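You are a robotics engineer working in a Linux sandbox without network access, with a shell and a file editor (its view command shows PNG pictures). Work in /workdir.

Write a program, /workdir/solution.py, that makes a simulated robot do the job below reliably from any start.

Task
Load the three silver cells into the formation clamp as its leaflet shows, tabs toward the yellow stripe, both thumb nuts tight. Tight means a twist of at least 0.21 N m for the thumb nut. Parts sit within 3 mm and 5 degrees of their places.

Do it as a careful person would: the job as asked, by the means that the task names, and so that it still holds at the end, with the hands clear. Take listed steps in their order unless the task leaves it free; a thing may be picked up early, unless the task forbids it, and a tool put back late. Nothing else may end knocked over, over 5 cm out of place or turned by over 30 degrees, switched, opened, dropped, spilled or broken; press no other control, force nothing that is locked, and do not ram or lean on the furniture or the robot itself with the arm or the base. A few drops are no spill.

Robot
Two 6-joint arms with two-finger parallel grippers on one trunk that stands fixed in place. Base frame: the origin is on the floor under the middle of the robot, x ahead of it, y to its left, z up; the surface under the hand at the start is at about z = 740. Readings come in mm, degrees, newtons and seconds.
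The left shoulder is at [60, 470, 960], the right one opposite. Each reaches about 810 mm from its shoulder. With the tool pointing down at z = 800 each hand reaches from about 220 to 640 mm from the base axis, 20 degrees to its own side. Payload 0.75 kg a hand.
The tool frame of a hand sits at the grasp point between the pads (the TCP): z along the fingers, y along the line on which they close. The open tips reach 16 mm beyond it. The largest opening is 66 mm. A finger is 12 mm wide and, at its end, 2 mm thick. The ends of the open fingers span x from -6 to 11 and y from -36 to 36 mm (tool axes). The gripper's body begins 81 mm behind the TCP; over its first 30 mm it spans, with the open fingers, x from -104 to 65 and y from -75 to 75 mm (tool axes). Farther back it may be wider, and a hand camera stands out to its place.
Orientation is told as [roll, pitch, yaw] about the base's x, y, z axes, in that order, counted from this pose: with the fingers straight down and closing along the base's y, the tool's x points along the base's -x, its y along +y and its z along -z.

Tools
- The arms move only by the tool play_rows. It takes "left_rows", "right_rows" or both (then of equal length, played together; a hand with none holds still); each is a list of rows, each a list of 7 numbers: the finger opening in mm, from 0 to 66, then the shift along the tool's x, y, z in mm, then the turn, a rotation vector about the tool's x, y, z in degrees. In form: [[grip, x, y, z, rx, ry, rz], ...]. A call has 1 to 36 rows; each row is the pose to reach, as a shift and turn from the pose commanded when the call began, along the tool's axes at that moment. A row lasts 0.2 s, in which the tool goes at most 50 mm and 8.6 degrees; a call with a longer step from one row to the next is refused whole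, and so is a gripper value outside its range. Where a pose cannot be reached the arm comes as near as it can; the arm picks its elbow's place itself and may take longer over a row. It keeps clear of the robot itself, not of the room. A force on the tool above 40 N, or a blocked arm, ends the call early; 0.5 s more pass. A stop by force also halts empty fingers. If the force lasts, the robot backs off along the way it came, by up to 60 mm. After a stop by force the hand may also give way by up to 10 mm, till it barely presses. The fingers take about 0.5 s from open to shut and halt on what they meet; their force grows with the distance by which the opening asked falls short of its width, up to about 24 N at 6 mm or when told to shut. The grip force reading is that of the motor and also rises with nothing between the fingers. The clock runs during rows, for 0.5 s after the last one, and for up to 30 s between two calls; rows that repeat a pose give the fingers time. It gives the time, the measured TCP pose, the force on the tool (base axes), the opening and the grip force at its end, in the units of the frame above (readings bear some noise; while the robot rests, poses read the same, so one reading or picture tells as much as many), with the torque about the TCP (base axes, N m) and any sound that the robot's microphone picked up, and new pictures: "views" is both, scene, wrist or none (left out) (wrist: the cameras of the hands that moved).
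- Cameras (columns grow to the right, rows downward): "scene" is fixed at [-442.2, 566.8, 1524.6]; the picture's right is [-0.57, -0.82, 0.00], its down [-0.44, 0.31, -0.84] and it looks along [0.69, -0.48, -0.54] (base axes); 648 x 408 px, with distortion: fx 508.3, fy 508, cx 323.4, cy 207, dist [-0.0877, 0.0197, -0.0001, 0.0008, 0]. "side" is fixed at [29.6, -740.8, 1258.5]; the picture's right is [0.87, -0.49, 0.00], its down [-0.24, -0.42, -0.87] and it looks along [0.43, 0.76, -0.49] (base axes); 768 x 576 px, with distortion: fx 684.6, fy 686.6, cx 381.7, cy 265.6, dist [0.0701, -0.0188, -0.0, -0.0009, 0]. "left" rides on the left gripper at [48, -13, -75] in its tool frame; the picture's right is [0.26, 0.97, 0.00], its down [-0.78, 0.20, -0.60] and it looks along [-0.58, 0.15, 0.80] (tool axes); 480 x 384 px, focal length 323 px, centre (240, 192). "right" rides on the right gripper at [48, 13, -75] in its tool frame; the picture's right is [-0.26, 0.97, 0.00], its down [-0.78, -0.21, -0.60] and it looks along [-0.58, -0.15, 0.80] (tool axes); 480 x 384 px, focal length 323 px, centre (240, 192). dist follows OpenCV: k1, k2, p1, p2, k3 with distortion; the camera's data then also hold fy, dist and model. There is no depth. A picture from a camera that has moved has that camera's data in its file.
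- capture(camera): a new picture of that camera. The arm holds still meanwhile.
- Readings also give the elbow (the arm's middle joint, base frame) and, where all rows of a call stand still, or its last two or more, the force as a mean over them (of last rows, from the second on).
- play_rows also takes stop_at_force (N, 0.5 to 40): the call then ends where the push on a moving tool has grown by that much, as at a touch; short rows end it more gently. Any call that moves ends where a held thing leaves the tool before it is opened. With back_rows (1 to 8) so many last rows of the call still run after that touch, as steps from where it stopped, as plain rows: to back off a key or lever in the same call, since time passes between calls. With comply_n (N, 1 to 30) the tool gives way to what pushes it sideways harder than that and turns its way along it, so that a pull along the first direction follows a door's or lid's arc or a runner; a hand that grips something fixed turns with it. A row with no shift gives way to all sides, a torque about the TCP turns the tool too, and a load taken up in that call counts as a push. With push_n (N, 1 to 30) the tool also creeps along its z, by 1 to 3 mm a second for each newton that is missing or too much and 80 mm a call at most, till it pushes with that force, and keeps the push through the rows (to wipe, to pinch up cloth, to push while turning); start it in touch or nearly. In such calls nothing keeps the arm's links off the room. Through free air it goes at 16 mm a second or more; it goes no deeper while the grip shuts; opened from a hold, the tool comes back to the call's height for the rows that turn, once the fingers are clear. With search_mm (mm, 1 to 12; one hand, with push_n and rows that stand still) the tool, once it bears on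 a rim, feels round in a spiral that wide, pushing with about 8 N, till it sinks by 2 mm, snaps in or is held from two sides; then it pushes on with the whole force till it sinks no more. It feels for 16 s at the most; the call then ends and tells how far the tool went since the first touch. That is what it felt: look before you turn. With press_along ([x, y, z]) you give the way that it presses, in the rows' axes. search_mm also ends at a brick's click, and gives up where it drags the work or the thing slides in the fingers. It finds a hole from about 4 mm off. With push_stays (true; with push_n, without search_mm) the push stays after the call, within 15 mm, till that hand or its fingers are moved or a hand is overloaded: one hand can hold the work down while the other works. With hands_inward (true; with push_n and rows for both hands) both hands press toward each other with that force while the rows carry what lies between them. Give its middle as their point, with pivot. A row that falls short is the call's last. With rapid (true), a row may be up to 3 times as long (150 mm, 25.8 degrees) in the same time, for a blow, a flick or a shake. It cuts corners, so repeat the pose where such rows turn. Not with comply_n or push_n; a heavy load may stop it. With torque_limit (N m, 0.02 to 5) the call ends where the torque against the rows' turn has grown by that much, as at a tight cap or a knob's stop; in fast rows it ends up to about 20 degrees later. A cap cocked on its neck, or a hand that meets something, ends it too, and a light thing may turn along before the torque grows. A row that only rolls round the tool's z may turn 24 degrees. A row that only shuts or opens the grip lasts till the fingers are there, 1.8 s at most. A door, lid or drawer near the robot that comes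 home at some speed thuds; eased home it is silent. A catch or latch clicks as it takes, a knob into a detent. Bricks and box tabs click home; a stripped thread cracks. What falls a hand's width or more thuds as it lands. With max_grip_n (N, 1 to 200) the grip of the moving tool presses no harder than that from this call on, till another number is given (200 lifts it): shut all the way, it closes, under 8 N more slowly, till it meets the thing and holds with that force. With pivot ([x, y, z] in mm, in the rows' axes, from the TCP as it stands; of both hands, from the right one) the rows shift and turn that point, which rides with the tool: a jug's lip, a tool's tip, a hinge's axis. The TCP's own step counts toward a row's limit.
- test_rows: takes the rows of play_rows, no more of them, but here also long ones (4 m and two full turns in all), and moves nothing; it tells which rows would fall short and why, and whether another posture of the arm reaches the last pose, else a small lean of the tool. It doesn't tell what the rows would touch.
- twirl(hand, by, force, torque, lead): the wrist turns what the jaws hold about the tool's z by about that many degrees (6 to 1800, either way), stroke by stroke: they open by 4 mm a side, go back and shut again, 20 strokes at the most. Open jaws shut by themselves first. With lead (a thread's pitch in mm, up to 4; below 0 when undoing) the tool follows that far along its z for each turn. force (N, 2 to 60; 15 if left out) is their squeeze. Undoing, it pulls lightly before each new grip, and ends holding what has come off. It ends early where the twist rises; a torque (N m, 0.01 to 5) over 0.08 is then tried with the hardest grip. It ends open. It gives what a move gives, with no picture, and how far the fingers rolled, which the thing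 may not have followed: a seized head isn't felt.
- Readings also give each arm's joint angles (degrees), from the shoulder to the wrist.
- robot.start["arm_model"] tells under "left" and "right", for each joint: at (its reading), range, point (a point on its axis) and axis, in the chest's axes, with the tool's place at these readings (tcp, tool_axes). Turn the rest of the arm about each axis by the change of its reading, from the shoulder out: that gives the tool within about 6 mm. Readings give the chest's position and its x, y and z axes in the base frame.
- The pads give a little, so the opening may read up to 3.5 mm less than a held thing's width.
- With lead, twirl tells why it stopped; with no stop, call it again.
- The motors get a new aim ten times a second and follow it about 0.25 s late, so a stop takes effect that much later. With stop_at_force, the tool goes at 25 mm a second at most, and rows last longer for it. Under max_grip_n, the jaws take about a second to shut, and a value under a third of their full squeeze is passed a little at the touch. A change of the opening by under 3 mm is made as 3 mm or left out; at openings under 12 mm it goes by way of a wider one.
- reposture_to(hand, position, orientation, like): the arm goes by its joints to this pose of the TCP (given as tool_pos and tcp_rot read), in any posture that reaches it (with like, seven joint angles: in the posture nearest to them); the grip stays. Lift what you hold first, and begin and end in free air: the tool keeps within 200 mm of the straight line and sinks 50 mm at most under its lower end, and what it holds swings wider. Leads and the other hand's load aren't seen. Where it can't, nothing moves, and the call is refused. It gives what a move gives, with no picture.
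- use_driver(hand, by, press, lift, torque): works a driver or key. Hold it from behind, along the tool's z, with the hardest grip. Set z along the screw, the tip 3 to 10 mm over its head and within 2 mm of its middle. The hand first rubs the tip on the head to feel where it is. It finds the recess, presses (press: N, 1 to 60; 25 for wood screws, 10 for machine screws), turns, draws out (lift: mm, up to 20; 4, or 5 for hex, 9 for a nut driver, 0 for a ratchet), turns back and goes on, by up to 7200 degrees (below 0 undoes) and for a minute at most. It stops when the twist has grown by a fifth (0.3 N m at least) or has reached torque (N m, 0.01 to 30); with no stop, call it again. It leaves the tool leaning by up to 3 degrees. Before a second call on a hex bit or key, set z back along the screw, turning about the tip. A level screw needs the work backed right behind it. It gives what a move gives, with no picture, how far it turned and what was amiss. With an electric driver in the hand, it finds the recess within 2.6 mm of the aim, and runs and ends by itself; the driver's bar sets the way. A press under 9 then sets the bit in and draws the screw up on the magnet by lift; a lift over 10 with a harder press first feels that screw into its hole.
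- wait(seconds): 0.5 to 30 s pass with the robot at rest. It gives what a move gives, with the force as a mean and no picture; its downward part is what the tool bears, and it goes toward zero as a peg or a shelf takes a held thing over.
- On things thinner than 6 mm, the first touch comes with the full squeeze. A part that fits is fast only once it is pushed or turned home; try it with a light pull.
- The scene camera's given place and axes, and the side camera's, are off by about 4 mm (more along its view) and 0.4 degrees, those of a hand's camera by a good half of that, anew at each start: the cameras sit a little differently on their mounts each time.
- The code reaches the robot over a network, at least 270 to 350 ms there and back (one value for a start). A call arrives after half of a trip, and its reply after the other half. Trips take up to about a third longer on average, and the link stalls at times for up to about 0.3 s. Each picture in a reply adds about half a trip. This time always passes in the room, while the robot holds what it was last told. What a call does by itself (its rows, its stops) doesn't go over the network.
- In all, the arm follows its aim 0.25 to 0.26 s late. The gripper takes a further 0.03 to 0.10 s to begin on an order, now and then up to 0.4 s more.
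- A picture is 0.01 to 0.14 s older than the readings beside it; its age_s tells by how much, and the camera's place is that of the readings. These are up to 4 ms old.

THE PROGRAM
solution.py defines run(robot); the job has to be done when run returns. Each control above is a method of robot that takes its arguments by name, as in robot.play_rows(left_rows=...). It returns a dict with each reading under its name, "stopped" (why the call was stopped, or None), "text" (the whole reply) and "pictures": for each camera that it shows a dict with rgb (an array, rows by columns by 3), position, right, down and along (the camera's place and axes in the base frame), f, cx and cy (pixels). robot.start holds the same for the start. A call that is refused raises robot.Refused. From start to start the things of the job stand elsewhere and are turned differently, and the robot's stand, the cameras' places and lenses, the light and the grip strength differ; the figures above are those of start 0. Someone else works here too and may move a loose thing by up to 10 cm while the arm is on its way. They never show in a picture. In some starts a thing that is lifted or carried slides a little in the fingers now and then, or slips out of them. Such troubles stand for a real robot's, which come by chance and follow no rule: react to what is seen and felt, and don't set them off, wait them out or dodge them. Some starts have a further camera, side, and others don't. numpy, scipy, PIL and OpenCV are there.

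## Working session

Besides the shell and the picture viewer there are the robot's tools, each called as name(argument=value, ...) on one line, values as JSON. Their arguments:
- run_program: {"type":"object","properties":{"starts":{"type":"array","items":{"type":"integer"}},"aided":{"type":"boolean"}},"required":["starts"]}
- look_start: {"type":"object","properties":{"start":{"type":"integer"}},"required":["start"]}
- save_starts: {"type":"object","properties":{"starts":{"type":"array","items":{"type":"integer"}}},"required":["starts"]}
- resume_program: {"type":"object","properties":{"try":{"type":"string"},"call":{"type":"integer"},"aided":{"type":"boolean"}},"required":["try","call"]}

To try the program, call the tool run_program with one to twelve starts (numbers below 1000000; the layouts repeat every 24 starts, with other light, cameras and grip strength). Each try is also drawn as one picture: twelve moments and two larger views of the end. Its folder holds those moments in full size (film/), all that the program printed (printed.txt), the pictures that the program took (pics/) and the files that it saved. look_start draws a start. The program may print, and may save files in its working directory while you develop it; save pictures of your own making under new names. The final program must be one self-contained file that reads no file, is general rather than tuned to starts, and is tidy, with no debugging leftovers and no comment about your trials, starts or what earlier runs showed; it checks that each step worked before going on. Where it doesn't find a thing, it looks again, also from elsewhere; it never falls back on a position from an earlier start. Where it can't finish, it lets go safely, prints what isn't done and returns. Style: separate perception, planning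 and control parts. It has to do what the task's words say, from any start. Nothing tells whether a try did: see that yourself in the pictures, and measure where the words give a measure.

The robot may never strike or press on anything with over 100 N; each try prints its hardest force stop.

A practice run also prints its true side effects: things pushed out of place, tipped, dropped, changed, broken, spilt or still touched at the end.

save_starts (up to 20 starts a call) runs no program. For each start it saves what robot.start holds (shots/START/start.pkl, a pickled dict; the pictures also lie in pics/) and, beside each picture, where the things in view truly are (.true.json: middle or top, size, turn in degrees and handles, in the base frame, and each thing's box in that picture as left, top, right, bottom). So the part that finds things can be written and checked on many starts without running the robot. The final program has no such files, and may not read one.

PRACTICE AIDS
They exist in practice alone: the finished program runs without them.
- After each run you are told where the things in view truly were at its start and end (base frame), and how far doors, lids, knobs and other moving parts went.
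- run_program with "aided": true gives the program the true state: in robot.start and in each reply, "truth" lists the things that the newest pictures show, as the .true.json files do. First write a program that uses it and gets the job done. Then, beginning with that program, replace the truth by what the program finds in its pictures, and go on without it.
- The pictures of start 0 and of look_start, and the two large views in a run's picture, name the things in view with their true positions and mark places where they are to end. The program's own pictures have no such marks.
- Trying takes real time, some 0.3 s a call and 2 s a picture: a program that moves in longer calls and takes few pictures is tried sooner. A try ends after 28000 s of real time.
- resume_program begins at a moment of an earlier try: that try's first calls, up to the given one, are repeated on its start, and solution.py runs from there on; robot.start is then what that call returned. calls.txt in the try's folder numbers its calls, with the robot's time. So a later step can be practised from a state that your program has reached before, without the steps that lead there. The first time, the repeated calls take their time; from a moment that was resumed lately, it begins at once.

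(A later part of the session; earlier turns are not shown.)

```bash
cd /workdir; cat src/h_arm.py src/i_worker.py
```

```text
# ======================================================================
# Control: moving one arm
# ======================================================================


class Setback(Exception):
    """A step did not work, but may on another attempt."""


class Halt(Setback):
    """A move ended before its last row."""


class Arm:
    """Moves one hand to true poses, allowing for the sag and friction of its joints."""

    # Degrees by which a joint's command lies beyond its reading at rest, and the width of the
    # band about that within which its friction holds it still. Both are learnt anew on the way.
    SAG = np.array([0, -1.1, -0.6, 0, 0, 0])
    PLAY = np.array([0.55, 1.4, 0.6, 0.16, 0.26, 0.6])
    EASING = np.array([0.88, 0.94, 0.98, 1.0])

    def __init__(self, robot, side):
        self.robot, self.side = robot, side
        self.sign = 1 if side == "left" else -1
        self.kinematics = Kinematics(robot.start, side)
        self.reply = robot.start
        self.reading = tool_reading(robot.start, side)
        self.nominal_mount = inverse(self.reading) @ camera_reading(robot.start["pictures"][side])
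        self.calibration = Calibration(self.kinematics, self.nominal_mount)
        self.reset_command()
        self.grip, self.squeeze = FULL_OPENING, None
        self.held, self.hold, self.slipped = None, None, False

    @property
    def tool(self):
        return self.calibration.true_tool(self.reading)

    @property
    def opening(self):
        return self.reply[self.side + "_gripper_width"]

    @property
    def twist(self):
        """The torque with which the last joint turns the hand clockwise, its own friction included."""
        return -float(np.dot(self.reply[self.side + "_wrist_torque"], self.reading[:3, 2]))

    @property
    def joints(self):
        return self.kinematics.joints(self.reading)

    @property
    def lead(self):
        return self.command - self.joints

    def reset_command(self):
        """Takes the command to be that of the arm at rest, as it is after a stop."""
        self.command = self.joints + self.SAG
        self.lower, self.upper = self.SAG - self.PLAY / 2, self.SAG + self.PLAY / 2

    def read(self, reply):
        self.reply, self.reading = reply, tool_reading(reply, self.side)
        self.calibration.travel(self.reading)
        if self.held is not None:
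            self.held.pose = self.tool @ self.hold
        return reply

    def picture(self):
        return self.robot.capture(camera=self.side)["pictures"][self.side]

    def play(self, commands, **options):
        """Commands a series of joint angles, one a row, in one call; tells what stopped it."""
        commands = np.clip(commands, *(self.kinematics.limits + (0.2, -0.2)).T)
        origin = inverse(self.kinematics.tool(self.command))
        steps = [origin @ self.kinematics.tool(command) for command in commands]
        rows = [[float(self.grip), *step[:3, 3].tolist(),
                 *np.degrees(rotation_vector(step[:3, :3])).tolist()] for step in steps]
        try:
            reply = self.read(self.robot.play_rows(**{self.side + "_rows": rows}, **options))
        except self.robot.Refused as refusal:
            raise Setback(f"a move was refused: {refusal}") from refusal
        stopped = reply["stopped"] or ("out of reach" in reply["text"] and "out of reach")
        self.command = commands[-1]
        if stopped:
            self.reset_command()
        if stopped and "left the tool" in stopped:
            self.slipped = True
            raise Setback(f"something slipped out of the {self.side} hand")
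        return stopped

    def learn(self, moved):
        """Takes the leads, after the joints turned by so much in free air, for their bands' edges."""
        lead, least, most = self.lead, 0.5 * self.PLAY, 1.8 * self.PLAY
        rising, falling = (moved > 0.12) | (lead > self.upper), (moved < -0.12) | (lead < self.lower)
        self.upper = self.upper + 0.7 * rising * (lead - self.upper)
        self.lower = self.lower + 0.7 * falling * (lead - self.lower)
        width = np.clip(self.upper - self.lower, least, most)
        self.lower = np.where(rising, self.upper - width, self.lower)
        self.upper = self.lower + width

    def follow(self, route, speed=30.0, free=True, **options):
        """Goes through a list of joint angles at up to that many mm a row, easing in and out."""
        route = [self.joints] + list(route)
        route = np.array([route[0]] + [joints for a, b in zip(route, route[1:])
                                       for joints in np.linspace(a, b, 2 + int(np.abs(b - a).max() / 10))[1:]])
        tools = [self.kinematics.tool(joints) for joints in route]
        legs = [gap(a, b) for a, b in zip(tools, tools[1:])]
        marks = np.r_[0, np.cumsum([max(mm, 5 * degrees, 1e-4) / speed for mm, degrees in legs])]
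        pace = np.r_[0.5, np.ones(int(np.ceil(marks[-1]))), 0.4, 0.05, 0.02]
        stations = np.r_[0, np.cumsum(pace)] * marks[-1] / pace.sum()
        path = np.array([np.interp(stations, marks, column) for column in route.T]).T
        lead, commands = self.lead, []
        for before, here in zip(path, path[1:]):
            lead = np.clip(lead + 5 * (here - before), self.lower, self.upper)
            commands.append(here + lead)
        for first in range(0, len(commands), 34):
            stopped = self.play(commands[first:first + 34], **options)
            if stopped:
                raise Halt(f"the {self.side} arm was stopped: {stopped}")
        if free and gap(tools[0], tools[-1])[0] > 90:
            drift = 0.7 * (self.lead - lead)
            self.lower, self.upper = self.lower + drift, self.upper + drift
        elif free:
            self.learn(self.joints - route[0])

    def slopes(self, frame):
        """Nudge, in the kit's axes, of a frame that rides with the tool, for a degree of each joint."""
        into = np.kron(np.eye(2), self.calibration.base()[:3, :3])
        return into @ self.kinematics.jacobian(self.joints, frame[:3, 3])

    def turns_for(self, frame, step, shoulders=(0, 1)):
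        """The joint turns that nudge a frame by a small step, and the play to take up before.

        The waist and shoulder stick, so the wrist stands in for them at the price of a slight
        tilt where they would have to reverse.
        """
        lead = self.lead
        scale = np.r_[0.4, 0.4, 0.6, np.radians([1.0, 1.0, 0.25])]
        slopes, wanted = self.slopes(frame) / scale[:, None], step / scale
        effort = np.diag([6.0, 1.0, 0.5, 0.1, 0.1, 0.1])
        options = []
        for waist, shoulder in product((0, 1), shoulders):
            used = slopes * (waist, shoulder, 1, 1, 1, 1)
            turns = np.linalg.solve(used.T @ used + effort, used.T @ wanted)
            play = np.where(turns > 0, np.maximum(self.upper - lead, 0),
                            np.minimum(self.lower - lead, 0)) * (np.abs(turns) > 0.04)
            cost = np.sum((wanted - used @ turns) ** 2) + turns @ effort @ turns + 3 * np.abs(play[:2]).sum()
            options.append((cost, turns, play * (0.8, 0.85, 0.6, 0, 0, 0.5)))
        return min(options, key=lambda option: option[0])[1:]

    def trim(self, frame, step, pressing=False):
        """Nudges a frame that rides with the tool by a small step."""
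        before, turns = self.joints, sum(self.turns_for(frame, step))
        shares = np.r_[np.linspace(0, self.EASING[0], 2 + int(np.abs(turns).max() / 1.2))[1:-1], self.EASING]
        if not self.play(self.command + turns * shares[:, None]) and not pressing:
            self.learn(self.joints - before)

    def feel(self, frame, target, sway, rows=24):
        """Lowers a frame slowly toward a target while the wrist circles it by up to sway mm."""
        turns, play = self.turns_for(frame, self.correction(frame, target), shoulders=(1,))
        wrist = np.vstack([np.zeros((3, 2)), np.linalg.pinv(self.slopes(frame)[[0, 1, 5], 3:])[:, :2]])
        commands = []
        for n in range(1, rows + 1):
            circling = sway * np.sin(np.pi * n / rows) * np.array([np.cos(1.1 * n), np.sin(1.1 * n)])
            commands.append(self.command + play * min(1, n / 3) + turns * min(1, 1.6 * n / rows)
                            + wrist @ circling)
        self.play(commands)

    def seek(self, radius):
        """Presses down lightly and feels round for a hole."""
        down = self.kinematics.tool(self.command)[:3, :3].T @ -UP
        self.play([self.command] * 3, push_n=4, search_mm=radius, press_along=down.tolist())
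        self.reset_command()

    def correction(self, frame, target):
        """The step that takes a frame to its target, less the share that is mere scatter."""
        step = difference(target, self.tool @ frame)
        step[:3] -= 0.4 * shortened(step[:3], 1.2)
        return step

    def glide(self, goal, speed=15.0, free=True):
        """Takes the tool straight to a pose close by."""
        start = self.tool
        step = difference(goal, start)
        joints = self.calibration.joints_for(np.array([nudged(start, step * n / 6) for n in range(7)]))
        self.follow(self.joints + joints[1:] - joints[0], speed, free)

    def circling(self, centre, degrees, drop):
        """Joint angles that turn the hand about the vertical through a point."""
        shares = np.linspace(0, 1, 25)
        spins = pose(centre - drop * shares[:, None] * UP, turn(UP, degrees * shares)) @ pose(-centre)
        joints = self.calibration.joints_for(spins @ self.tool)
        return self.joints + joints[1:] - joints[0]

    def screw(self, centre, degrees, speed, **options):
        """Turns what the hand grips clockwise; tells how far, and if a torque limit ended the turn."""
        before = self.tool
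        try:
            self.follow(self.circling(centre, -degrees, PITCH * degrees / 360), speed, False, **options)
            resisted = False
        except Halt as halt:
            if "torque" not in str(halt):
                raise
            resisted = True
        return -yaw_of(turn(UP, degrees / 2) @ self.tool[:3, :3] @ before[:3, :3].T) + degrees / 2, resisted

    def idle_twist(self):
        """The twist that is read when the empty hand turns in free air."""
        rolls = self.kinematics.joints(self.kinematics.tool(self.command) @ pose(axes=turn(UP, np.arange(0, 19, 3))))
        twists = []
        for first in (1, 3, 5):
            self.play(rolls[[first, first + 1, first + 1]])
            twists.append(self.twist)
        self.play(rolls[[4, 2, 0]])
        return np.mean(twists)

    def rise(self, height, direction=UP, free=True):
        self.glide(within_reach(self, pose(height * direction) @ self.tool), free=free)

    def miss(self, frame, target, span):
        """How far sideways a frame that rides with the tool is off its target, out to a span."""
        step = difference(target, self.tool @ frame)
        swing_out = np.cross(step[3:], span * target[:3, 1])
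        return max(np.linalg.norm((step[:3] + side * swing_out)[:2]) for side in (-1, 1))

    def align(self, frame, target, span, tolerance, tries=7, pressing=False):
        """Trims until a frame that rides with the tool is near its target; tells if it is."""
        for n in range(tries + 1):
            step = self.correction(frame, target)
            if self.miss(frame, target, span) < tolerance * (1 + n / 10) and abs(step[2]) < 2:
                return True
            if n < tries:
                self.trim(frame, step, pressing)
        return False

    def sink(self, frame, target, near=1.0, push=5.0):
        """Lowers a frame till it is near a target or held up; tells how many mm above it it stays."""
        owed = 0.0
        for _ in range(6):
            height = (self.tool @ frame)[2, 3]
            if height - target[2, 3] < near or owed > 0.8 * push:
                break
            step = self.correction(frame, target)
            step[2] = max(step[2] - 0.7, owed - push)
            self.trim(frame, step, pressing=True)
            owed = max(0.0, owed - step[2] - height + (self.tool @ frame)[2, 3])
        return (self.tool @ frame)[2, 3] - target[2, 3]

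    def relax(self):
        """Takes back what the command lies beyond the joints' friction."""
        lead = self.lead
        eased = np.clip(lead, self.lower - 0.15, self.upper + 0.15)
        if np.abs(eased - lead).max() > 0.1:
            self.play([self.joints + eased] * 2)

    def set_grip(self, opening, squeeze=200, rows=3):
        self.grip = float(np.clip(opening, 0, FULL_OPENING))
        options = {} if squeeze == self.squeeze else {"max_grip_n": squeeze}
        self.squeeze = squeeze
        return self.play([self.command] * rows, **options)


# ======================================================================
# Control: looking about
# ======================================================================

# Poses as (x, y, z, yaw, lean): the first two lists in the robot's frame for the left arm and mirrored
# for the right one, the others in the kit's frame.
PARKED = (300, 380, 1020, 0, 0)
OVERVIEWS = [(320, 110, 1075, -25, 14), (290, 70, 1090, -8, 0), (330, 30, 1020, -40, 10), (330, 200, 1050, 20, 10)]
SURVEY = {
    "right": [(-110, -330, 190, 80, 0), (-190, -130, 190, 0, 0), (-20, -130, 200, -90, 0), (-50, -360, 190, 10, 0),
              (-85, -390, 200, 0, 20), (-210, -300, 220, 0, 0)],
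    "left": [(-90, 330, 190, -80, 0), (-200, 40, 200, 0, 0), (-20, 120, 200, 90, 0), (-190, 260, 220, 0, 0)],
}


class Lookout:
    """Both arms and what is known of the scene."""

    def __init__(self, robot):
        self.robot, self.scene = robot, Scene()
        self.arms = [Arm(robot, "right"), Arm(robot, "left")]
        self.clamp_doubted = False

    def go_uncalibrated(self, arm, x, y, z, yaw, lean):
        arm.follow([arm.kinematics.joints(hand_pose((x, arm.sign * y, z), arm.sign * yaw, lean))])

    def park(self, arm):
        x, y, z, yaw, _ = PARKED
        goal = arm.calibration.base() @ hand_pose((x, arm.sign * y, z), yaw)
        if gap(arm.tool, goal)[0] > 40:
            arm.follow(path(arm, goal, self.scene.relief(arm.held)))

    def travel(self, arm, goal):
        """Takes a hand to a pose, with the other one out of its way."""
        for other in self.arms:
            if other is not arm:
                self.park(other)
        arm.follow(path(arm, goal, self.scene.relief(arm.held)))

    def look(self, arm):
        """Takes a picture; parts that are not where they were are looked for in it."""
        view = self.scene.observe(arm, arm.picture())
        self.clamp_doubted |= self.scene.clamp_lost
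        gone = [part for part in self.scene.parts if part is not arm.held and not part.placed
                and part.expected > 40 and part.agreement < 0.2]
        if gone:
            self.scene.forget(gone)
            self.scene.discover([view])
        return view

    def inspect(self, point, views=1, distance=170, first=0):
        """Looks at a point from that many sides."""
        for arm, tool in viewpoints(self.arms, point, self.scene.relief(), distance)[first:first + views]:
            self.travel(arm, tool)
            yield self.look(arm)

    def find_clamp(self):
        """Looks at the clamp from afar, in case that it has shifted."""
        self.scene.find_clamp(list(self.inspect(apply(self.scene.base.pose, (-40, 0, 20)), views=3, distance=280)))
        self.clamp_doubted = False

    def find_kit(self, arm):
        """Finds the kit board, and the camera's place on the hand, with one arm."""
        for overview in OVERVIEWS:
            self.go_uncalibrated(arm, *overview)
            picture = arm.picture()
            colour = board_colour(picture)
            if colour is None:
                continue
            shots = [(picture, arm.opening), (self.robot.start["pictures"][arm.side], arm.opening)]
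            arm.calibration.mount = mount_from_fingers(shots, arm.nominal_mount, colour)
            if self.scene.find_kit(arm, picture, colour):
                return
        raise Setback("the clamp and its kit board were not found")

    def sweep_kit(self, arm, shift=(0, 0, 0), twist=0):
        """An arm's views of its half of the kit."""
        views = []
        for x, y, z, yaw, lean in SURVEY[arm.side]:
            self.travel(arm, pose(shift) @ hand_pose((x, y, z), yaw + twist, lean))
            views.append(self.look(arm))
        return views

    def examine(self, views):
        """Finds missing parts in the views, with a closer look at yellow spots that stay unexplained."""
        self.scene.discover(views)
        self.scene.map_ground(views, trunk_heights(self.arms[0]))
        for spot in yellow_spots(views, self.scene.things)[:3]:
            if self.scene.missing("spring") or self.scene.missing("nut"):
                self.scene.discover(views + list(self.inspect(spot, views=2, distance=150)))

    def survey(self):
        """Calibrates both arms against the kit board and finds the parts."""
        views = []
        for arm in self.arms:
            self.go_uncalibrated(arm, *PARKED)
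        for arm in self.arms:
            self.find_kit(arm)
            views += self.sweep_kit(arm)
            self.park(arm)
        self.examine(views)

    def search(self, kind):
        """Looks for missing parts where they were last seen, then for one of a kind all over."""
        while self.scene.last_seen:
            place = self.scene.last_seen.pop()
            if self.scene.incomplete:
                self.examine(list(self.inspect(place, views=3, distance=260)))
        for shift, twist in (((0, 0, 0), 0), ((-25, 30, 30), 30), ((15, -30, 30), -30)):
            if not self.scene.loose(kind):
                self.examine([view for arm in self.arms for view in self.sweep_kit(arm, shift, twist)])
```

```bash
cd /workdir; cat src/a_geometry.py src/e_scene.py src/f_kinematics.py src/d_calibration.py
```

```text
from dataclasses import dataclass
from itertools import product

import cv2
import numpy as np
from scipy.spatial.transform import Rotation

# ======================================================================
# Geometry (millimetres; poses are 4 x 4 matrices)
# ======================================================================

X_AXIS, Y_AXIS, UP = np.eye(3)
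FINGERS_DOWN = np.diag([-1.0, 1.0, -1.0])
TURNED_OVER = np.diag([-1.0, 1.0, -1.0, 1.0])


def pose(position=(0, 0, 0), axes=np.eye(3)):
    out = np.zeros(np.broadcast_shapes(np.shape(position)[:-1], np.shape(axes)[:-2]) + (4, 4))
    out[..., :3, :3], out[..., :3, 3], out[..., 3, 3] = axes, position, 1
    return out


def inverse(frame):
    return np.linalg.inv(frame)


def apply(frame, points):
    return np.asarray(points, float) @ frame[:3, :3].T + frame[:3, 3]


def unit(vector):
    vector = np.asarray(vector, float)
    return vector / (np.linalg.norm(vector, axis=-1, keepdims=True) + 1e-12)


def rotation(vector):
    """Rotation matrices of rotation vectors in radians."""
    matrices = Rotation.from_rotvec(np.array(vector, float).reshape(-1, 3)).as_matrix()
    return matrices.reshape(np.shape(vector)[:-1] + (3, 3))


def rotation_vector(matrix):
    return Rotation.from_matrix(matrix).as_rotvec()


def turn(axis, degrees):
    return rotation(unit(axis) * np.radians(degrees)[..., None])


def orthonormal(matrix):
    left, _, right = np.linalg.svd(matrix)
    return left @ right


def swing(source, target):
    """Smallest rotation that takes one direction to another."""
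    axis = np.cross(source, target)
    return rotation(unit(axis) * np.arctan2(np.linalg.norm(axis), np.dot(source, target)))


def angle_between(first, second):
    return np.degrees(np.arccos(np.clip(np.dot(unit(first), unit(second)), -1, 1)))


def flat_pose(x, y, z, yaw=0.0):
    return pose((x, y, z), turn(UP, yaw))


def yaw_of(frame):
    return np.degrees(np.arctan2(frame[1, 0] - frame[0, 1], frame[0, 0] + frame[1, 1]))


def tilt_of(frame):
    return angle_between(frame[:3, 2], UP)


def upside_down(frame):
    return tilt_of(frame) > 125


def raised(frame, height):
    return pose((0, 0, height)) @ frame


def nudged(frame, step):
    """The frame shifted by step[:3] and turned about its origin by step[3:], in outer axes."""
    return pose(frame[:3, 3] + step[:3], rotation(step[3:]) @ frame[:3, :3])


def difference(frame, reference):
    """The step for which nudged(reference, step) is the frame."""
    return np.r_[frame[:3, 3] - reference[:3, 3],
                 rotation_vector(frame[:3, :3] @ reference[:3, :3].T)]


def gap(frame, reference):
    """Distance in mm and angle in degrees between two frames."""
    step = difference(frame, reference)
    return np.linalg.norm(step[:3]), np.degrees(np.linalg.norm(step[3:]))


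def shortened(vector, length):
    return vector * min(1.0, length / (np.linalg.norm(vector) + 1e-9))


def information(shift, degrees):
    """Inverse covariance of a pose from its spreads along and about the three axes."""
    spread = np.r_[np.broadcast_to(shift, 3), np.radians(np.broadcast_to(degrees, 3))]
    return np.diag(1 / spread ** 2)


# ======================================================================
# Perception: what is where
# ======================================================================


class Scene:
    """The kit board, the clamp's base and the parts found so far, in the kit's frame."""
    UNREST = np.linalg.inv(information((0.3, 0.3, 0.05), (0.03, 0.03, 0.2)))
    IN_HAND = information((3, 0.8, 2.5), (1.5, 6, 1.5))
    ON_BOARD = information((6, 6, 0.1), (0.05, 0.05, 2))

    def __init__(self):
        self.board = Thing("board", np.eye(4))
        self.base = Thing("base", np.eye(4), self.ON_BOARD)
        self.parts, self.last_seen, self.colours = [], [], {}
        self.clutter, self.ground = Clutter(), Relief([self.board]).heights

    @property
    def things(self):
        return [self.board, self.base] + self.parts

    def relief(self, *without):
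        return Relief([thing for thing in self.things[1:] if thing not in without], self.ground)

    def missing(self, kind):
        return KINDS[kind].count - sum(part.kind == kind for part in self.parts)

    def loose(self, kind):
        return [part for part in self.parts if part.kind == kind and not part.placed]

    @property
    def incomplete(self):
        return any(self.missing(kind) for kind in KINDS)

    @property
    def mounted(self):
        return [self.base] + [part for part in self.parts if part.placed]

    @property
    def clamp_lost(self):
        """Whether the last picture should have shown the clamp, and did not."""
        expected, matched = np.sum([(thing.expected, thing.matched) for thing in self.mounted], 0)
        return expected > 60 and matched < 0.15 * expected

    def forget(self, parts):
        self.parts = [part for part in self.parts if part not in parts]
        self.last_seen += [part.pose[:3, 3] * (1, 1, 0) for part in parts]

    def map_ground(self, views, keep_out):
        """Takes in what the views show of the clutter; keep_out holds further heights to stay above."""
        for view in views:
            self.clutter.carve(view, self.things)
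        self.ground = np.max([Relief([self.board]).heights, self.clutter.heights(), keep_out], 0)

    def view(self, arm, picture, camera):
        cover = finger_cover(picture, arm.calibration.mount, arm.opening)
        return View(picture, camera, self.colours[arm.side], cover)

    def find_kit(self, arm, picture, colour):
        """Starts an arm's calibration from a picture of the kit; tells if it showed the kit."""
        self.colours[arm.side], calibration = colour, arm.calibration
        view = self.view(arm, picture, arm.reading @ calibration.mount)
        grid = np.insert(np.mgrid[100:900:3, -600:600:3].transpose(1, 2, 0), 2, BOARD_HEIGHT, 2)
        score, frame = best_outline([view], [BASE, STRIPE], grid.astype(float), [])
        calibration.restart(self.base.pose @ inverse(frame))
        prediction = calibration.predict_camera(arm.reading)
        view.camera, base = prediction[0], Thing("base", self.base.pose)
        covariances = fit_poses([view], [base], [base], np.linalg.inv(prediction[1]), (18, 12, 6, 3))
        if score < 0.25 or base.agreement < 0.6 or base.matched < 150:
            return False
        calibration.correct(prediction, view.camera, 4 * covariances[0])
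        self.observe(arm, picture)
        return True

    def find_clamp(self, views):
        """Finds the clamp's base anew by its stripe, and moves what is on it along."""
        loose = [part for part in self.parts if not part.placed]
        yaws = yaw_of(self.base.pose) + np.arange(-45, 46, 3)
        fits = []
        for guess in (self.base.pose, best_outline(views, [STRIPE], SEARCH_GRID, loose, yaws)[1]):
            base, *load = (Thing(thing.kind, guess @ inverse(self.base.pose) @ thing.pose) for thing in self.mounted)
            base.firmness = self.ON_BOARD
            covariance = fit_poses(views, [base], [base] + load + loose, reaches=(12, 6, 3))[1]
            fits.append((base.agreement, base.pose @ inverse(self.base.pose), covariance))
        _, shift, covariance = max(fits, key=lambda fit: fit[0])
        for thing in self.mounted:
            thing.pose = shift @ thing.pose
        self.base.firmness = np.linalg.inv(covariance + 9 * self.UNREST)

    def follow_held(self, arm, view):
        """Finds how the part in the hand lies in it, and masks it out of the view."""
        part, tool = arm.held, view.camera @ inverse(arm.calibration.mount)
        part.pose = tool @ arm.hold
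        lever = np.eye(6)
        lever[:3, 3:] = np.cross(apply(tool, PINCH) - part.pose[:3, 3], np.eye(3))
        lever = np.kron(np.eye(2), tool[:3, :3].T) @ lever
        part.firmness = lever.T @ self.IN_HAND @ lever
        fit_poses([view], [part], self.things, reaches=(14, 7, 4, 2.5))
        arm.hold = inverse(tool) @ part.pose
        view.covered = view.covered | widened(view.silhouette([part]), 3)

    def observe(self, arm, picture):
        """Brings the camera, the arm's calibration and the parts in view into agreement."""
        prediction = arm.calibration.predict_camera(arm.reading)
        camera, spread, _ = prediction
        view = self.view(arm, picture, camera)
        if arm.held is not None:
            self.follow_held(arm, view)
        doubt = np.degrees(np.sqrt(np.trace(spread[3:, 3:])))
        reaches = (26, 18, 12, 6, 3) if doubt > 0.8 else (10, 5, 2.5)
        resting = [thing for thing in self.things[1:] if thing is not arm.held]
        before = [part.pose for part in resting]
        trusted = resting
        for last in (False, True):
            covariances = fit_poses([view], [self.board] + trusted, [self.board] + resting,
                                    np.linalg.inv(spread), reaches)
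            agreeing = [part for part in trusted if part.agreement > 0.4 or part.matched < 4]
            if last or len(agreeing) == len(trusted):
                break
            trusted, view.camera = agreeing, camera
            for part, frame in zip(resting, before):
                part.pose = frame
        for part, covariance in zip(trusted, covariances[2:]):
            if part.matched >= 8:
                part.firmness = np.linalg.inv(covariance + self.UNREST)
        for part in resting:
            if part.placed and (part not in trusted or part.matched < 30):
                part.pose = self.base.pose @ inverse(before[0]) @ part.pose
        arm.calibration.correct(prediction, view.camera, covariances[0])
        arm.read(arm.reply)
        return view

    def discover(self, views):
        """Looks in the views for the parts that are not known yet."""
        for kind in KINDS:
            while self.missing(kind) and not KINDS[kind].round:
                part = find_flat_part(views, kind, self.things, Relief(self.things))
                if part is None:
                    break
                self.parts.append(part)
        kinds = [kind for kind in KINDS if KINDS[kind].round and self.missing(kind)]
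        spots = yellow_spots(views, self.things)[:8] if kinds else []
        found = [find_round_part(views, spot, kinds, self.things, Relief(self.things)) for spot in spots]
        for score, part in sorted(found, key=lambda pair: -pair[0]):
            apart = all(gap(part.pose, other.pose)[0] > 17 for other in self.parts)
            if score > 0.5 and apart and self.missing(part.kind):
                self.parts.append(part)


# ======================================================================
# Planning: the arms' kinematics
# ======================================================================

MOVING_JOINTS = [0, 1, 3, 4, 5, 6]
LEAST_BEND = 6.0


class Kinematics:
    """Forward and inverse kinematics of one arm with a spherical wrist (angles in degrees)."""

    def __init__(self, start, side):
        model = start["arm_model"][side]
        chest = pose(start["chest position"], orthonormal(np.array(start["chest axes"]).T))
        self.limits = np.array(model["range"], float)[MOVING_JOINTS]
        self.points = apply(chest, np.array(model["point"])[MOVING_JOINTS])
        self.axes = unit(np.array(model["axis"])[MOVING_JOINTS]) @ chest[:3, :3].T
        self.home = chest @ pose(model["tcp"], orthonormal(np.array(model["tool_axes"]).T))
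        self.home, self.axes, self.points = self.chain(-np.array(model["at"])[MOVING_JOINTS])
        self.shoulder, elbow, wrist = self.points[[1, 2, 4]]
        self.hand_length = np.linalg.norm(self.home[:3, 3] - wrist)
        self.links = np.linalg.norm([elbow - self.shoulder, wrist - elbow], axis=1)
        self.outward = unit(np.cross(self.axes[1], UP))
        self.slopes = [np.arctan2(link @ UP, link @ self.outward)
                       for link in (elbow - self.shoulder, wrist - elbow)]
        self.limits[2, 0] = max(self.limits[2, 0], np.degrees(self.slopes[1] - self.slopes[0]) + LEAST_BEND)
        roll, bend = self.axes[3], self.axes[4]
        self.wrist_axes = orthonormal(np.array([roll, bend, np.cross(roll, bend)]).T)

    def chain(self, joints):
        """The tool's pose, and each joint's axis and a point on it."""
        moved, axes, points = np.eye(4), [], []
        for axis, point, spin in zip(self.axes, self.points, turn(self.axes, joints)):
            axes.append(moved[:3, :3] @ axis)
            points.append(apply(moved, point))
            moved = moved @ pose(point - spin @ point, spin)
        return moved @ self.home, np.array(axes), np.array(points)

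    def tool(self, joints):
        return self.chain(joints)[0]

    def jacobian(self, joints, offset):
        """Nudge of a frame that rides at that offset from the TCP, for a degree of each joint."""
        tool, axes, points = self.chain(joints)
        return np.radians(np.vstack([np.cross(axes, apply(tool, offset) - points).T, axes.T]))

    def wrist(self, tool):
        return tool[..., :3, 3] - self.hand_length * tool[..., :3, 2]

    def slack(self, joints):
        """How much farther the arm could stretch from these joint angles."""
        bend = np.maximum(np.radians(joints[..., 2]) + self.slopes[0] - self.slopes[1], 0)
        return self.links.sum() * (1 - np.cos(bend / 2))

    def joints(self, tool):
        """Joint angles for poses, elbow up; as stretched as can be where they are too far."""
        wrist = self.wrist(tool) - self.shoulder
        upper, fore = self.links
        span = np.clip(np.linalg.norm(wrist, axis=-1), 1.0, upper + fore - 1e-3)
        heading = np.arctan2(np.cross(self.outward, wrist) @ self.axes[0], wrist @ self.outward)
        rise = np.arctan2(wrist[..., 2], np.hypot(wrist[..., 0], wrist[..., 1]))
        lift = np.arccos(np.clip((upper ** 2 + span ** 2 - fore ** 2) / (2 * upper * span), -1, 1))
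        dip = np.arccos(np.clip((fore ** 2 + span ** 2 - upper ** 2) / (2 * fore * span), -1, 1))
        shoulder, forearm = self.slopes[0] - rise - lift, self.slopes[1] - rise + dip
        undone = (rotation(-forearm[..., None] * self.axes[1])
                  @ rotation(-heading[..., None] * self.axes[0]))
        rest = self.wrist_axes.T @ undone @ tool[..., :3, :3] @ self.home[:3, :3].T @ self.wrist_axes
        sense = np.sign(self.axes[5] @ self.axes[3])
        return np.degrees(np.stack([
            heading, shoulder, forearm - shoulder, np.arctan2(rest[..., 1, 0], -rest[..., 2, 0]),
            np.arccos(np.clip(rest[..., 0, 0], -1, 1)),
            sense * np.arctan2(rest[..., 0, 1], rest[..., 0, 2])], -1))


# ======================================================================
# Perception: where a hand truly is
# ======================================================================


def tool_reading(reply, side):
    spin = Rotation.from_euler("xyz", reply[side + "_tcp_rot"], degrees=True).as_matrix()
    return pose(reply[side + "_tool_pos"], spin @ FINGERS_DOWN)


def camera_reading(picture):
    axes = np.array([picture["right"], picture["down"], picture["along"]], float).T
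    return pose(picture["position"], orthonormal(axes))


class Calibration:
    """Kalman filter that takes an arm's readings to the tool's true pose in the kit's frame.

    The state holds six joint offsets, then nudges of the arm's stand, of the hand on the
    wrist, and a remainder that fades as the hand travels.
    """
    REMAINDER = np.r_[[0.6] * 3, np.radians([0.12] * 3)]
    FADING_LENGTH = 120.0

    def __init__(self, kinematics, mount):
        self.kinematics, self.mount = kinematics, mount
        self.restart(np.eye(4))

    def restart(self, stand):
        """Begins anew from a rough pose of the robot's base in the kit's frame."""
        self.stand, self.state, self.last = stand, np.zeros(24), None
        self.covariance = np.diag(np.r_[
            np.radians([0.7, 0.7, 0.9, 2.5, 2, 3]), [35, 35, 7], np.radians([0.7, 0.7, 4]),
            [1] * 3, np.radians([0.7] * 3), self.REMAINDER] ** 2)

    def travel(self, reading):
        """Lets the remainder fade over the way since the last reading."""
        if self.last is not None:
            shift, degrees = gap(reading, self.last)
            keep = np.r_[np.ones(18), np.full(6, np.exp(-(shift + 2 * degrees) / self.FADING_LENGTH))]
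            self.state *= keep
            self.covariance *= np.outer(keep, keep)
            self.covariance[18:, 18:] += np.diag((1 - keep[18:] ** 2) * self.REMAINDER ** 2)
        self.last = reading

    def base(self, state=None):
        """The robot's base, as this arm has it, in the kit's frame."""
        shoulder = self.kinematics.shoulder
        nudge = (self.state if state is None else state)[6:12]
        return self.stand @ nudged(pose(shoulder), nudge) @ pose(-shoulder)

    def true_tool(self, reading, state=None):
        offsets, _, hand, remainder = (self.state if state is None else state).reshape(4, 6)
        arm = self.kinematics
        joints = arm.joints(reading)
        tool = arm.tool(joints + np.degrees(offsets)) @ inverse(arm.tool(joints)) @ reading
        return nudged(self.base(state) @ tool @ nudged(np.eye(4), hand), remainder)

    def joints_for(self, tools):
        """The joint readings at which the tool is truly at those poses."""
        offsets, _, hand, _ = self.state.reshape(4, 6)
        bare = inverse(self.base()) @ tools @ inverse(nudged(np.eye(4), hand))
        return self.kinematics.joints(bare) - np.degrees(offsets)

    def predict_camera(self, reading):
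        """The camera's pose, that pose's covariance, and its slopes against the state."""
        camera = self.true_tool(reading) @ self.mount
        slopes = np.array([difference(self.true_tool(reading, self.state + step) @ self.mount, camera)
                           for step in 1e-5 * np.eye(24)]).T / 1e-5
        spread = slopes @ self.covariance @ slopes.T + np.linalg.inv(information(0.2, 0.04))
        return camera, spread, slopes

    def correct(self, prediction, camera, covariance):
        """Takes in the camera pose that a picture gave when fitted from that prediction."""
        expected, spread, slopes = prediction
        gain = self.covariance @ slopes.T @ np.linalg.inv(spread)
        self.state += gain @ difference(camera, expected)
        self.covariance -= gain @ (spread - covariance) @ gain.T
        self.covariance = (self.covariance + self.covariance.T) / 2
```

```bash
cd /workdir; cat src/g_planner.py
```

```text
# ======================================================================
# Planning: paths and viewpoints
# ======================================================================

LEAST_SLACK = 7.0
LEAST_ROOM = (8, 2.5, 8, 8, 8, 12)
STEEPEST_LEAN = 68.0
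CARRYING_HEIGHT = 35.0
# The robot keeps its hands out of the space behind this x and below this z of its own frame.
TRUNK_CORNER = (190.0, 842.0)


def trunk_heights(arm):
    """The space that the robot keeps for itself, as heights over the work area."""
    cells = apply(inverse(arm.calibration.base()), Relief.grid(0))
    return np.where(cells[..., 0] < TRUNK_CORNER[0], TRUNK_CORNER[1] - cells[..., 2], TABLE_LEVEL)


def hand_skin(opening):
    """Points on the hand, in tool axes."""
    out = [BODY_SKIN]
    for side in (-1, 1):
        corners = finger_corners(opening, side)
        for upper, lower in zip(corners, corners[1:]):
            for share in np.linspace(0, 1, 1 + int((lower[0, 2] - upper[0, 2]) / 5), endpoint=False):
                ring = (lower + share * (upper - lower))[[0, 1, 3, 2]]
                out += [ring, (ring + np.roll(ring, 1, 0)) / 2]
    return np.vstack(out)


BODY_SKIN = surface_points([Prism(rectangle(x0, x1, y0, y1), z0, z1)
                            for (x0, y0, z0), (x1, y1, z1) in HAND_BOXES], 11.0)


def hand_pose(position, yaw, lean=0.0):
    """The tool pointing down, its camera on the -x side at yaw 0, leaning about its closing axis."""
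    return pose(position, turn(UP, yaw) @ turn(Y_AXIS, lean) @ FINGERS_DOWN)


def within_reach(arm, tool):
    """The pose, drawn toward the arm's shoulder as far as it must be."""
    toward = unit((apply(arm.calibration.base(), arm.kinematics.shoulder) - tool[:3, 3]) * (1, 1, 0))
    choices = pose(np.arange(0, 400, 2)[:, None] * toward) @ tool
    return choices[np.argmax(arm.kinematics.slack(arm.calibration.joints_for(choices)) > LEAST_SLACK - 2)]


def sweep(arm, start, goal):
    """Poses from one to another: the wrist goes straight, and the hand turns the way its joints allow."""
    spin = Rotation.from_matrix(goal[:3, :3] @ start[:3, :3].T).as_quat()
    yaw = (np.degrees(2 * np.arctan2(spin[2], spin[3])) + 180) % 360 - 180
    tilt = rotation_vector(turn(UP, -yaw) @ goal[:3, :3] @ start[:3, :3].T)
    shares = np.linspace(0, 1, 25)
    wrists = np.linspace(arm.kinematics.wrist(start), arm.kinematics.wrist(goal), len(shares))
    ways = []
    for way in (yaw, yaw - np.copysign(360, yaw)):
        axes = turn(UP, way * shares) @ rotation(tilt * shares[:, None]) @ start[:3, :3]
        ways.append(pose(wrists + arm.kinematics.hand_length * axes[:, :, 2], axes))
    return min(ways, key=lambda way: np.sum(np.diff(arm.calibration.joints_for(way), axis=0) ** 2))


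def path(arm, goal, relief):
    """Joint angles that take the hand over everything to a pose; with a part in it, no higher than need be."""
    start, skin = arm.tool, hand_skin(arm.grip if arm.held is None else arm.opening)
    if arm.held is not None:
        skin = np.vstack([skin, apply(arm.hold, SKINS[arm.held.kind][::5])])
    across = sweep(arm, start, goal)
    points = np.array([apply(tool, skin) for tool in across])
    needed = across[:, 2, 3] + (relief.under(points, 14) + 16 - points[..., 2]).max(1)
    if arm.held is None:
        across[:, 2, 3] = np.maximum(across[:, 2, 3], needed.max())
    else:
        needed = np.maximum(needed, across[:, 2, 3] + CARRYING_HEIGHT - points[..., 2].min(1))
        needed[[0, -1]] = np.maximum(needed, across[:, 2, 3])[[0, -1]]
        marks = np.r_[0, np.cumsum(np.linalg.norm(np.diff(points[..., :2], axis=0), axis=2).max(1))]
        across[:, 2, 3] = (needed - np.maximum(np.abs(marks - marks[:, None]) - 12, 0)).max(1)
    tools = [*np.linspace(start, across[0], 6)[1:], *across[1:-1], *np.linspace(across[-1], goal, 6)]
    joints = arm.calibration.joints_for(np.array([within_reach(arm, tool) for tool in tools]))
    return np.clip(joints, *(arm.kinematics.limits + (1, -1)).T)


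def strain(arm, tools, rise, care=1.0):
    """How awkward poses are for an arm that also has to rise from them; infinite where it can't."""
    cost, (low, high) = 0, arm.kinematics.limits.T
    for height in (0, rise):
        joints = arm.calibration.joints_for(raised(tools, height))
        slack, room = arm.kinematics.slack(joints), np.minimum(joints - low, high - joints)
        possible = (slack > LEAST_SLACK) & (room > LEAST_ROOM).all(-1) & (joints[..., 4] > 15)
        cost = np.maximum(cost, np.where(possible, (np.maximum(40 - slack, 0) / 16) ** 2, np.inf))
    lean = np.degrees(np.arccos(np.clip(-tools[..., 2, 2], -1, 1)))
    gaze = np.degrees(np.arccos(np.clip(-tools[..., 2, :3] @ arm.calibration.mount[:3, 2], -1, 1)))
    cost = cost + (lean / 22) ** 2 + np.maximum(lean - 54, 0) / 2 + (np.maximum(gaze - 38, 0) / 14) ** 2
    return np.where(lean < STEEPEST_LEAN, care * cost, np.inf)


def crowding(tools, opening, relief):
    """How close the hand comes to things in each of some poses; infinite where it meets one."""
    skin, costs = hand_skin(opening), [np.zeros(0)]
    margin = np.clip(0.2 * (PINCH[2] - skin[:, 2]) - 4, -4, 5)
    for first in range(0, len(tools), 500):
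        some = tools[first:first + 500]
        points = skin @ some[:, :3, :3].transpose(0, 2, 1) + some[:, None, :3, 3]
        meets, grazes, nears = ((points[..., 2] - margin < relief.under(points, radius)) for radius in (2, 6, 12))
        cost = grazes.any(1) + 6.0 * grazes[:, margin > 4].any(1) + 1.5 * nears[:, margin > 4].any(1)
        costs.append(np.where(meets.any(1), np.inf, cost))
    return np.concatenate(costs)


def possible(arm, tool, opening, relief):
    """Whether the arm can take the hand to a pose, clear of everything."""
    return (strain(arm, tool[None], 0) + crowding(tool[None], opening, relief))[0] < np.inf


def viewpoints(arms, point, relief, distance=170):
    """(arm, pose) pairs that show a point, the easiest first and each from another side."""
    found = []
    for arm in arms:
        for yaw in range(0, 360, 45):
            tools = np.array([hand_pose(point, yaw, lean) for lean in range(-10, 41, 10)])
            tools = tools @ pose(-apply(arm.calibration.mount, (0, -0.15 * distance, distance)))
            costs = strain(arm, tools, 30) + crowding(raised(tools, -20), FULL_OPENING, relief)
            found.append((costs.min(), arm, tools[costs.argmin()]))
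    return [(arm, tool) for cost, arm, tool in sorted(found, key=lambda row: row[0]) if cost < np.inf]


def stroke_for(arms, point):
    """The arm, its first pose and the arc for the easiest clockwise strokes about a point."""
    options = []
    for arm, lean in product(arms, range(-28, 29, 2)):
        tools = np.array([hand_pose(point, yaw, lean) @ pose(-PINCH) for yaw in range(0, -360, -15)])
        costs = strain(arm, tools, 20)
        for arc in range(45, 241, 15):
            worst = np.max([np.roll(costs, -n) for n in range(arc // 15 + 1)], 0)
            options.append((worst.min() + 200 / arc + abs(lean) * arc / 900, arm, tools[worst.argmin()], arc))
    cost, *stroke = min(options, key=lambda option: option[0])
    return stroke if cost < np.inf else None


# ======================================================================
# Planning: grasps, and relays where one grasp won't do
# ======================================================================

FINGER_GAP = 7.0
RELAY_COST = 5.0
FAILURE_COST = 3.0
FIRST_STROKE = 60
# A part that lies upside down is stood on its edge, at this tilt, and left to tip onto its foot.
TOPPLING_TILT = {"carrier": 74, "plate": 74, "cell": 74, "nut": 96}


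@dataclass(frozen=True, eq=False)
class Grasp:
    """An arm with a grip, and the tool's pose in the part's frame."""
    arm: object
    grip: Grip
    tool: np.ndarray

    def resembles(self, other):
        return self.arm is other.arm and self.grip == other.grip and gap(self.tool, other.tool)[1] < 7


@dataclass
class Move:
    """One hand takes a part to its place, to a relay, or onto its edge to turn it over.

    The hand comes down in the pose approach, in the frame that the part has as source.
    """
    cost: float
    part: Thing
    grasp: Grasp
    source: np.ndarray
    approach: np.ndarray
    opening: float
    destination: np.ndarray
    final: bool

    @property
    def topples(self):
        return 60 < tilt_of(self.destination) < 120


def grasps(arms, kind, inverted):
    """The grasps of a part from above, or from below if it lies upside down."""
    spec, out = KINDS[kind], []
    leans = range(-104, 105, 8) if kind == "spring" else range(-48, 49, 4) if inverted else range(-44, 45, 4)
    for arm, grip, side, lean in product(arms, spec.grips, (0,) if spec.round else (0, 180), leans):
        tool = hand_pose(grip.point, grip.yaw + side, lean + 180 * inverted) @ pose(spec.depth * UP - PINCH)
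        lift = 0 if spec.round else 3 * abs(np.sin(np.radians(lean)))
        out.append(Grasp(arm, grip, raised(tool, -lift - 1.5 if inverted else lift)))
    return out


def skews(kind):
    """(yaw, roll, pitch) by which the hand may be off a grasp, since the part gives way.

    Closing the fingers undoes yaw and roll; a round part undoes pitch when it is set down.
    """
    if KINDS[kind].round:
        return [(yaw, 0, pitch) for yaw in (0, -15, 15, -30, 30) for pitch in (0, -12, 12, -24, 24)
                if kind == "spring" and abs(pitch) < 20 or kind == "nut" and not yaw]
    return [(yaw, roll, 0) for yaw in (0, -8, 8, -16, 16, -24, 24) for roll in (0, -4, 4)]


def skewing(tools, yaw, roll, pitch):
    """The motions that turn hands about their finger tips by a skew."""
    closing, tips = tools[:, :3, 1], tools[:, :3, :3] @ PINCH + tools[:, :3, 3]
    axes = turn(UP, yaw) @ turn(np.cross(UP, closing), roll) @ turn(closing, pitch)
    return pose(tips, axes) @ pose(-tips)


def symmetries(kind):
    """The turns that leave a part looking the same."""
    yaws = np.arange(0, 360, 15 if KINDS[kind].round else 180 if kind == "bar" else 360)
    return pose(axes=turn(UP, yaws))


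def pinched(hold, grasp):
    """A part's pose in the tool's frame once the pads have centred it and squared it up."""
    across, point = grasp.tool[:3, 1], apply(hold, grasp.grip.point)
    axes = swing(hold[:3, :3] @ across, Y_AXIS) @ hold[:3, :3]
    return pose(point * (1, 0, 1) - axes @ grasp.grip.point, axes)


def footprint(kind):
    outline = SHAPES[kind][0].outline
    return np.vstack([np.insert(along_outline(outline * size, 8)[0], 2, 0, 1) for size in (1, 0.5)])


def free_spots(kind, relief, attitude):
    """Flat poses over which a part in an attitude can lie on the kit board, clear of everything else."""
    spacing, yaws = (35, [0]) if KINDS[kind].round else (14, range(0, 360, 15))
    places = np.mgrid[-165:140:spacing, -295:301:spacing, 0:1].reshape(3, -1).T
    spots = []
    for yaw in yaws:
        points = places[:, None] + apply(attitude, footprint(kind)) @ turn(UP, yaw).T
        free = (relief.under(points, 10).max(1) < 0.5) & (relief.under(points, 30).max(1) < 60)
        borne = (BOARD.depth_at(points) > 3).mean(1) > (0.99 if KINDS[kind].round else 0.8)
        spots.append(pose(places[free & borne], turn(UP, yaw)))
    spots = np.concatenate(spots)
    return spots[np.random.default_rng(0).permutation(len(spots))[:900]]


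def standing(kind, attitude):
    """A part's pose in an attitude, with its lowest point at height zero."""
    return raised(attitude, -apply(attitude, SKINS[kind])[:, 2].min())


def on_edge(kind):
    """The pose, over its flat one, from which a part tips onto its foot."""
    edge = np.array([SHAPES[kind][0].outline[:, 0].max(), 0, 0])
    return standing(kind, pose(edge, turn(Y_AXIS, TOPPLING_TILT[kind])) @ pose(-edge))


class Router:
    """Finds the cheapest series of grasps that takes a part to its place, or that turns it over.

    Costs are tabled by station and by grasp, each for the best of the part's symmetries.
    """

    def __init__(self, arms, scene, part, goal, failed=()):
        self.part, self.kind, self.goal = part, part.kind, goal
        self.here, self.elsewhere = scene.relief(), scene.relief(part)
        self.inverted = part.kind in TOPPLING_TILT and upside_down(part.pose)
        self.arms, self.grasps = arms, grasps(arms, part.kind, self.inverted)
        self.tools = np.array([grasp.tool for grasp in self.grasps])
        self.sides = np.array([arms.index(grasp.arm) for grasp in self.grasps])
        self.grip_costs = np.array([grasp.grip.cost + FAILURE_COST * sum(map(grasp.resembles, failed))
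                                    for grasp in self.grasps])
        self.openings = np.array([grasp.grip.width + 2 * FINGER_GAP for grasp in self.grasps])
        self.turns = symmetries(part.kind)

    def rate(self, tools, relief=None, rise=45, care=1.0, wider=0.0):
        """Costs of hand poses, whose last index is the grasp's; with a relief, of crowding too."""
        costs = np.full(tools.shape[:-2], np.inf)
        for side, arm in enumerate(self.arms):
            chosen = (self.sides == side) & (tools[..., 2, 2] < -np.cos(np.radians(STEEPEST_LEAN)))
            costs[chosen] = strain(arm, tools[chosen], rise, care)
        for opening in set(self.openings) if relief else ():
            chosen = (self.openings == opening) & (costs < 40)
            costs[chosen] += crowding(tools[chosen], min(opening + wider, FULL_OPENING), relief)
        return np.where(costs < 40, costs, np.inf)

    def hands(self, frame):
        return (frame @ self.turns)[:, None] @ self.tools

    def picks(self, skew):
        """For each grasp with a skew: its cost, the part's pose as taken, the hand's, its opening."""
        yaw, roll, pitch = skew
        sources = self.part.pose @ self.turns
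        if self.kind == "spring":
            sources = np.concatenate([sources, sources @ pose(KINDS["spring"].height * UP, turn(X_AXIS, 180))])
        tools, wider = sources[:, None] @ self.tools, 0.3 * abs(yaw)
        motions = skewing(tools.reshape(-1, 4, 4), *skew).reshape(tools.shape)
        costs = self.rate(motions @ tools, self.here, wider=wider)
        best, each = costs.argmin(0), np.arange(len(self.grasps))
        costs, motions = costs[best, each], motions[best, each]
        if yaw:
            swung = np.array([apply(motion @ self.part.pose, thinned(SKINS[self.kind], 300)) for motion in motions])
            costs[(self.elsewhere.under(swung, 2) > swung[..., 2] + 5).any(1)] = np.inf
        costs += self.grip_costs + (abs(yaw) / 4 + abs(roll) + abs(pitch) / 8)
        return costs, sources[best], motions @ tools[best, each], self.openings + wider

    def onward(self, spots, finish):
        """For each grasp, the cost of going on by way of relays, and the spots on that way."""
        cost, ways = np.full(len(finish), np.inf), [[]] * len(finish)
        for _ in range(3):
            leaving = spots + np.minimum(finish, cost) + self.grip_costs
            via = spots + leaving.min(1, keepdims=True) + RELAY_COST
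            ways = [[spot] + ([] if finish[grasp] <= cost[grasp] else ways[grasp])
                    for spot, grasp in ((spot, leaving[spot].argmin()) for spot in via.argmin(0))]
            cost = via.min(0)
        return cost, ways

    def move(self, cost, pick, index, destination, final):
        _, sources, tools, openings = pick
        return Move(cost, self.part, self.grasps[index], sources[index], inverse(sources[index]) @ tools[index],
                    min(openings[index], FULL_OPENING), destination, final)

    def stations(self):
        """The poses in which the part, the way up that it is, can be set aside."""
        attitude = standing(self.kind, TURNED_OVER) if self.inverted else np.eye(4)
        return free_spots(self.kind, self.elsewhere, attitude) @ attitude

    def spot_for(self, grasp):
        """The free spot at which a grasp can best set the part down, or None."""
        index = np.flatnonzero((self.sides == self.arms.index(grasp.arm))
                               & (self.tools == grasp.tool).all((1, 2)))
        places = self.stations()[:300 * len(index)]
        costs = np.array([self.rate(self.hands(place))[:, index].min() for place in places])
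        for spot in costs.argsort()[:20]:
            costs = self.rate(self.hands(places[spot]), self.elsewhere)[:, index]
            if costs.min() < np.inf:
                return places[spot] @ self.turns[costs.argmin()]
        return None

    def endings(self):
        """The poses in which a way may end, and the cost of each grasp in each of them."""
        if self.inverted:
            spots = free_spots(self.kind, self.elsewhere, np.eye(4))[:900 // len(self.turns)]
            poses = (spots[:, None] @ self.turns @ on_edge(self.kind)).reshape(-1, 4, 4)
            if self.kind == "nut":
                poses = np.concatenate([poses @ flat_pose(0, 0, 0, yaw) for yaw in (90, 270)])
            tools = poses[:, None] @ self.tools
            return poses, np.where(np.abs(tools[..., 2, 1]) < 0.1, self.rate(tools, self.elsewhere), np.inf)
        poses = self.goal @ self.turns
        costs = self.rate(poses[:, None] @ self.tools, self.elsewhere, POST_TOP + 15 - self.goal[2, 3], care=2)
        if self.kind == "nut":
            costs = np.max([np.roll(costs, n, 0) for n in range(FIRST_STROKE // 15 + 1)], 0)
        return poses, np.where([grasp.grip.final for grasp in self.grasps], costs, np.inf)

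    def first_move(self):
        """The first move of the best way, or None where there is no way."""
        poses, ends = self.endings()
        finish, options, best = ends.min(0, initial=np.inf), [], None
        for skew in skews(self.kind):
            options.append(self.picks(skew))
            totals = options[-1][0] + finish
            if not skew[2] and totals.min() < (best.cost if best else np.inf):
                index = totals.argmin()
                best = self.move(totals[index], options[-1], index, poses[ends[:, index].argmin()], not self.inverted)
            if best and best.cost < RELAY_COST + 1:
                return best
        places = self.stations()
        spots = np.array([self.rate(self.hands(place)).min(0) for place in places])
        starts, checked = np.array([option[0] for option in options]), {}
        while len(places):
            cost, ways = self.onward(spots, finish)
            option, index = np.unravel_index((starts + cost).argmin(), starts.shape)
            total = starts[option, index] + cost[index]
            if total >= (best.cost if best else np.inf):
                break
            if all(spot in checked for spot in ways[index]):
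                spot = ways[index][0]
                return self.move(total, options[option], index, places[spot] @ self.turns[checked[spot][index]], False)
            for spot in ways[index]:
                costs = self.rate(self.hands(places[spot]), self.elsewhere)
                spots[spot], checked[spot] = costs.min(0), costs.argmin(0)
        return best
```

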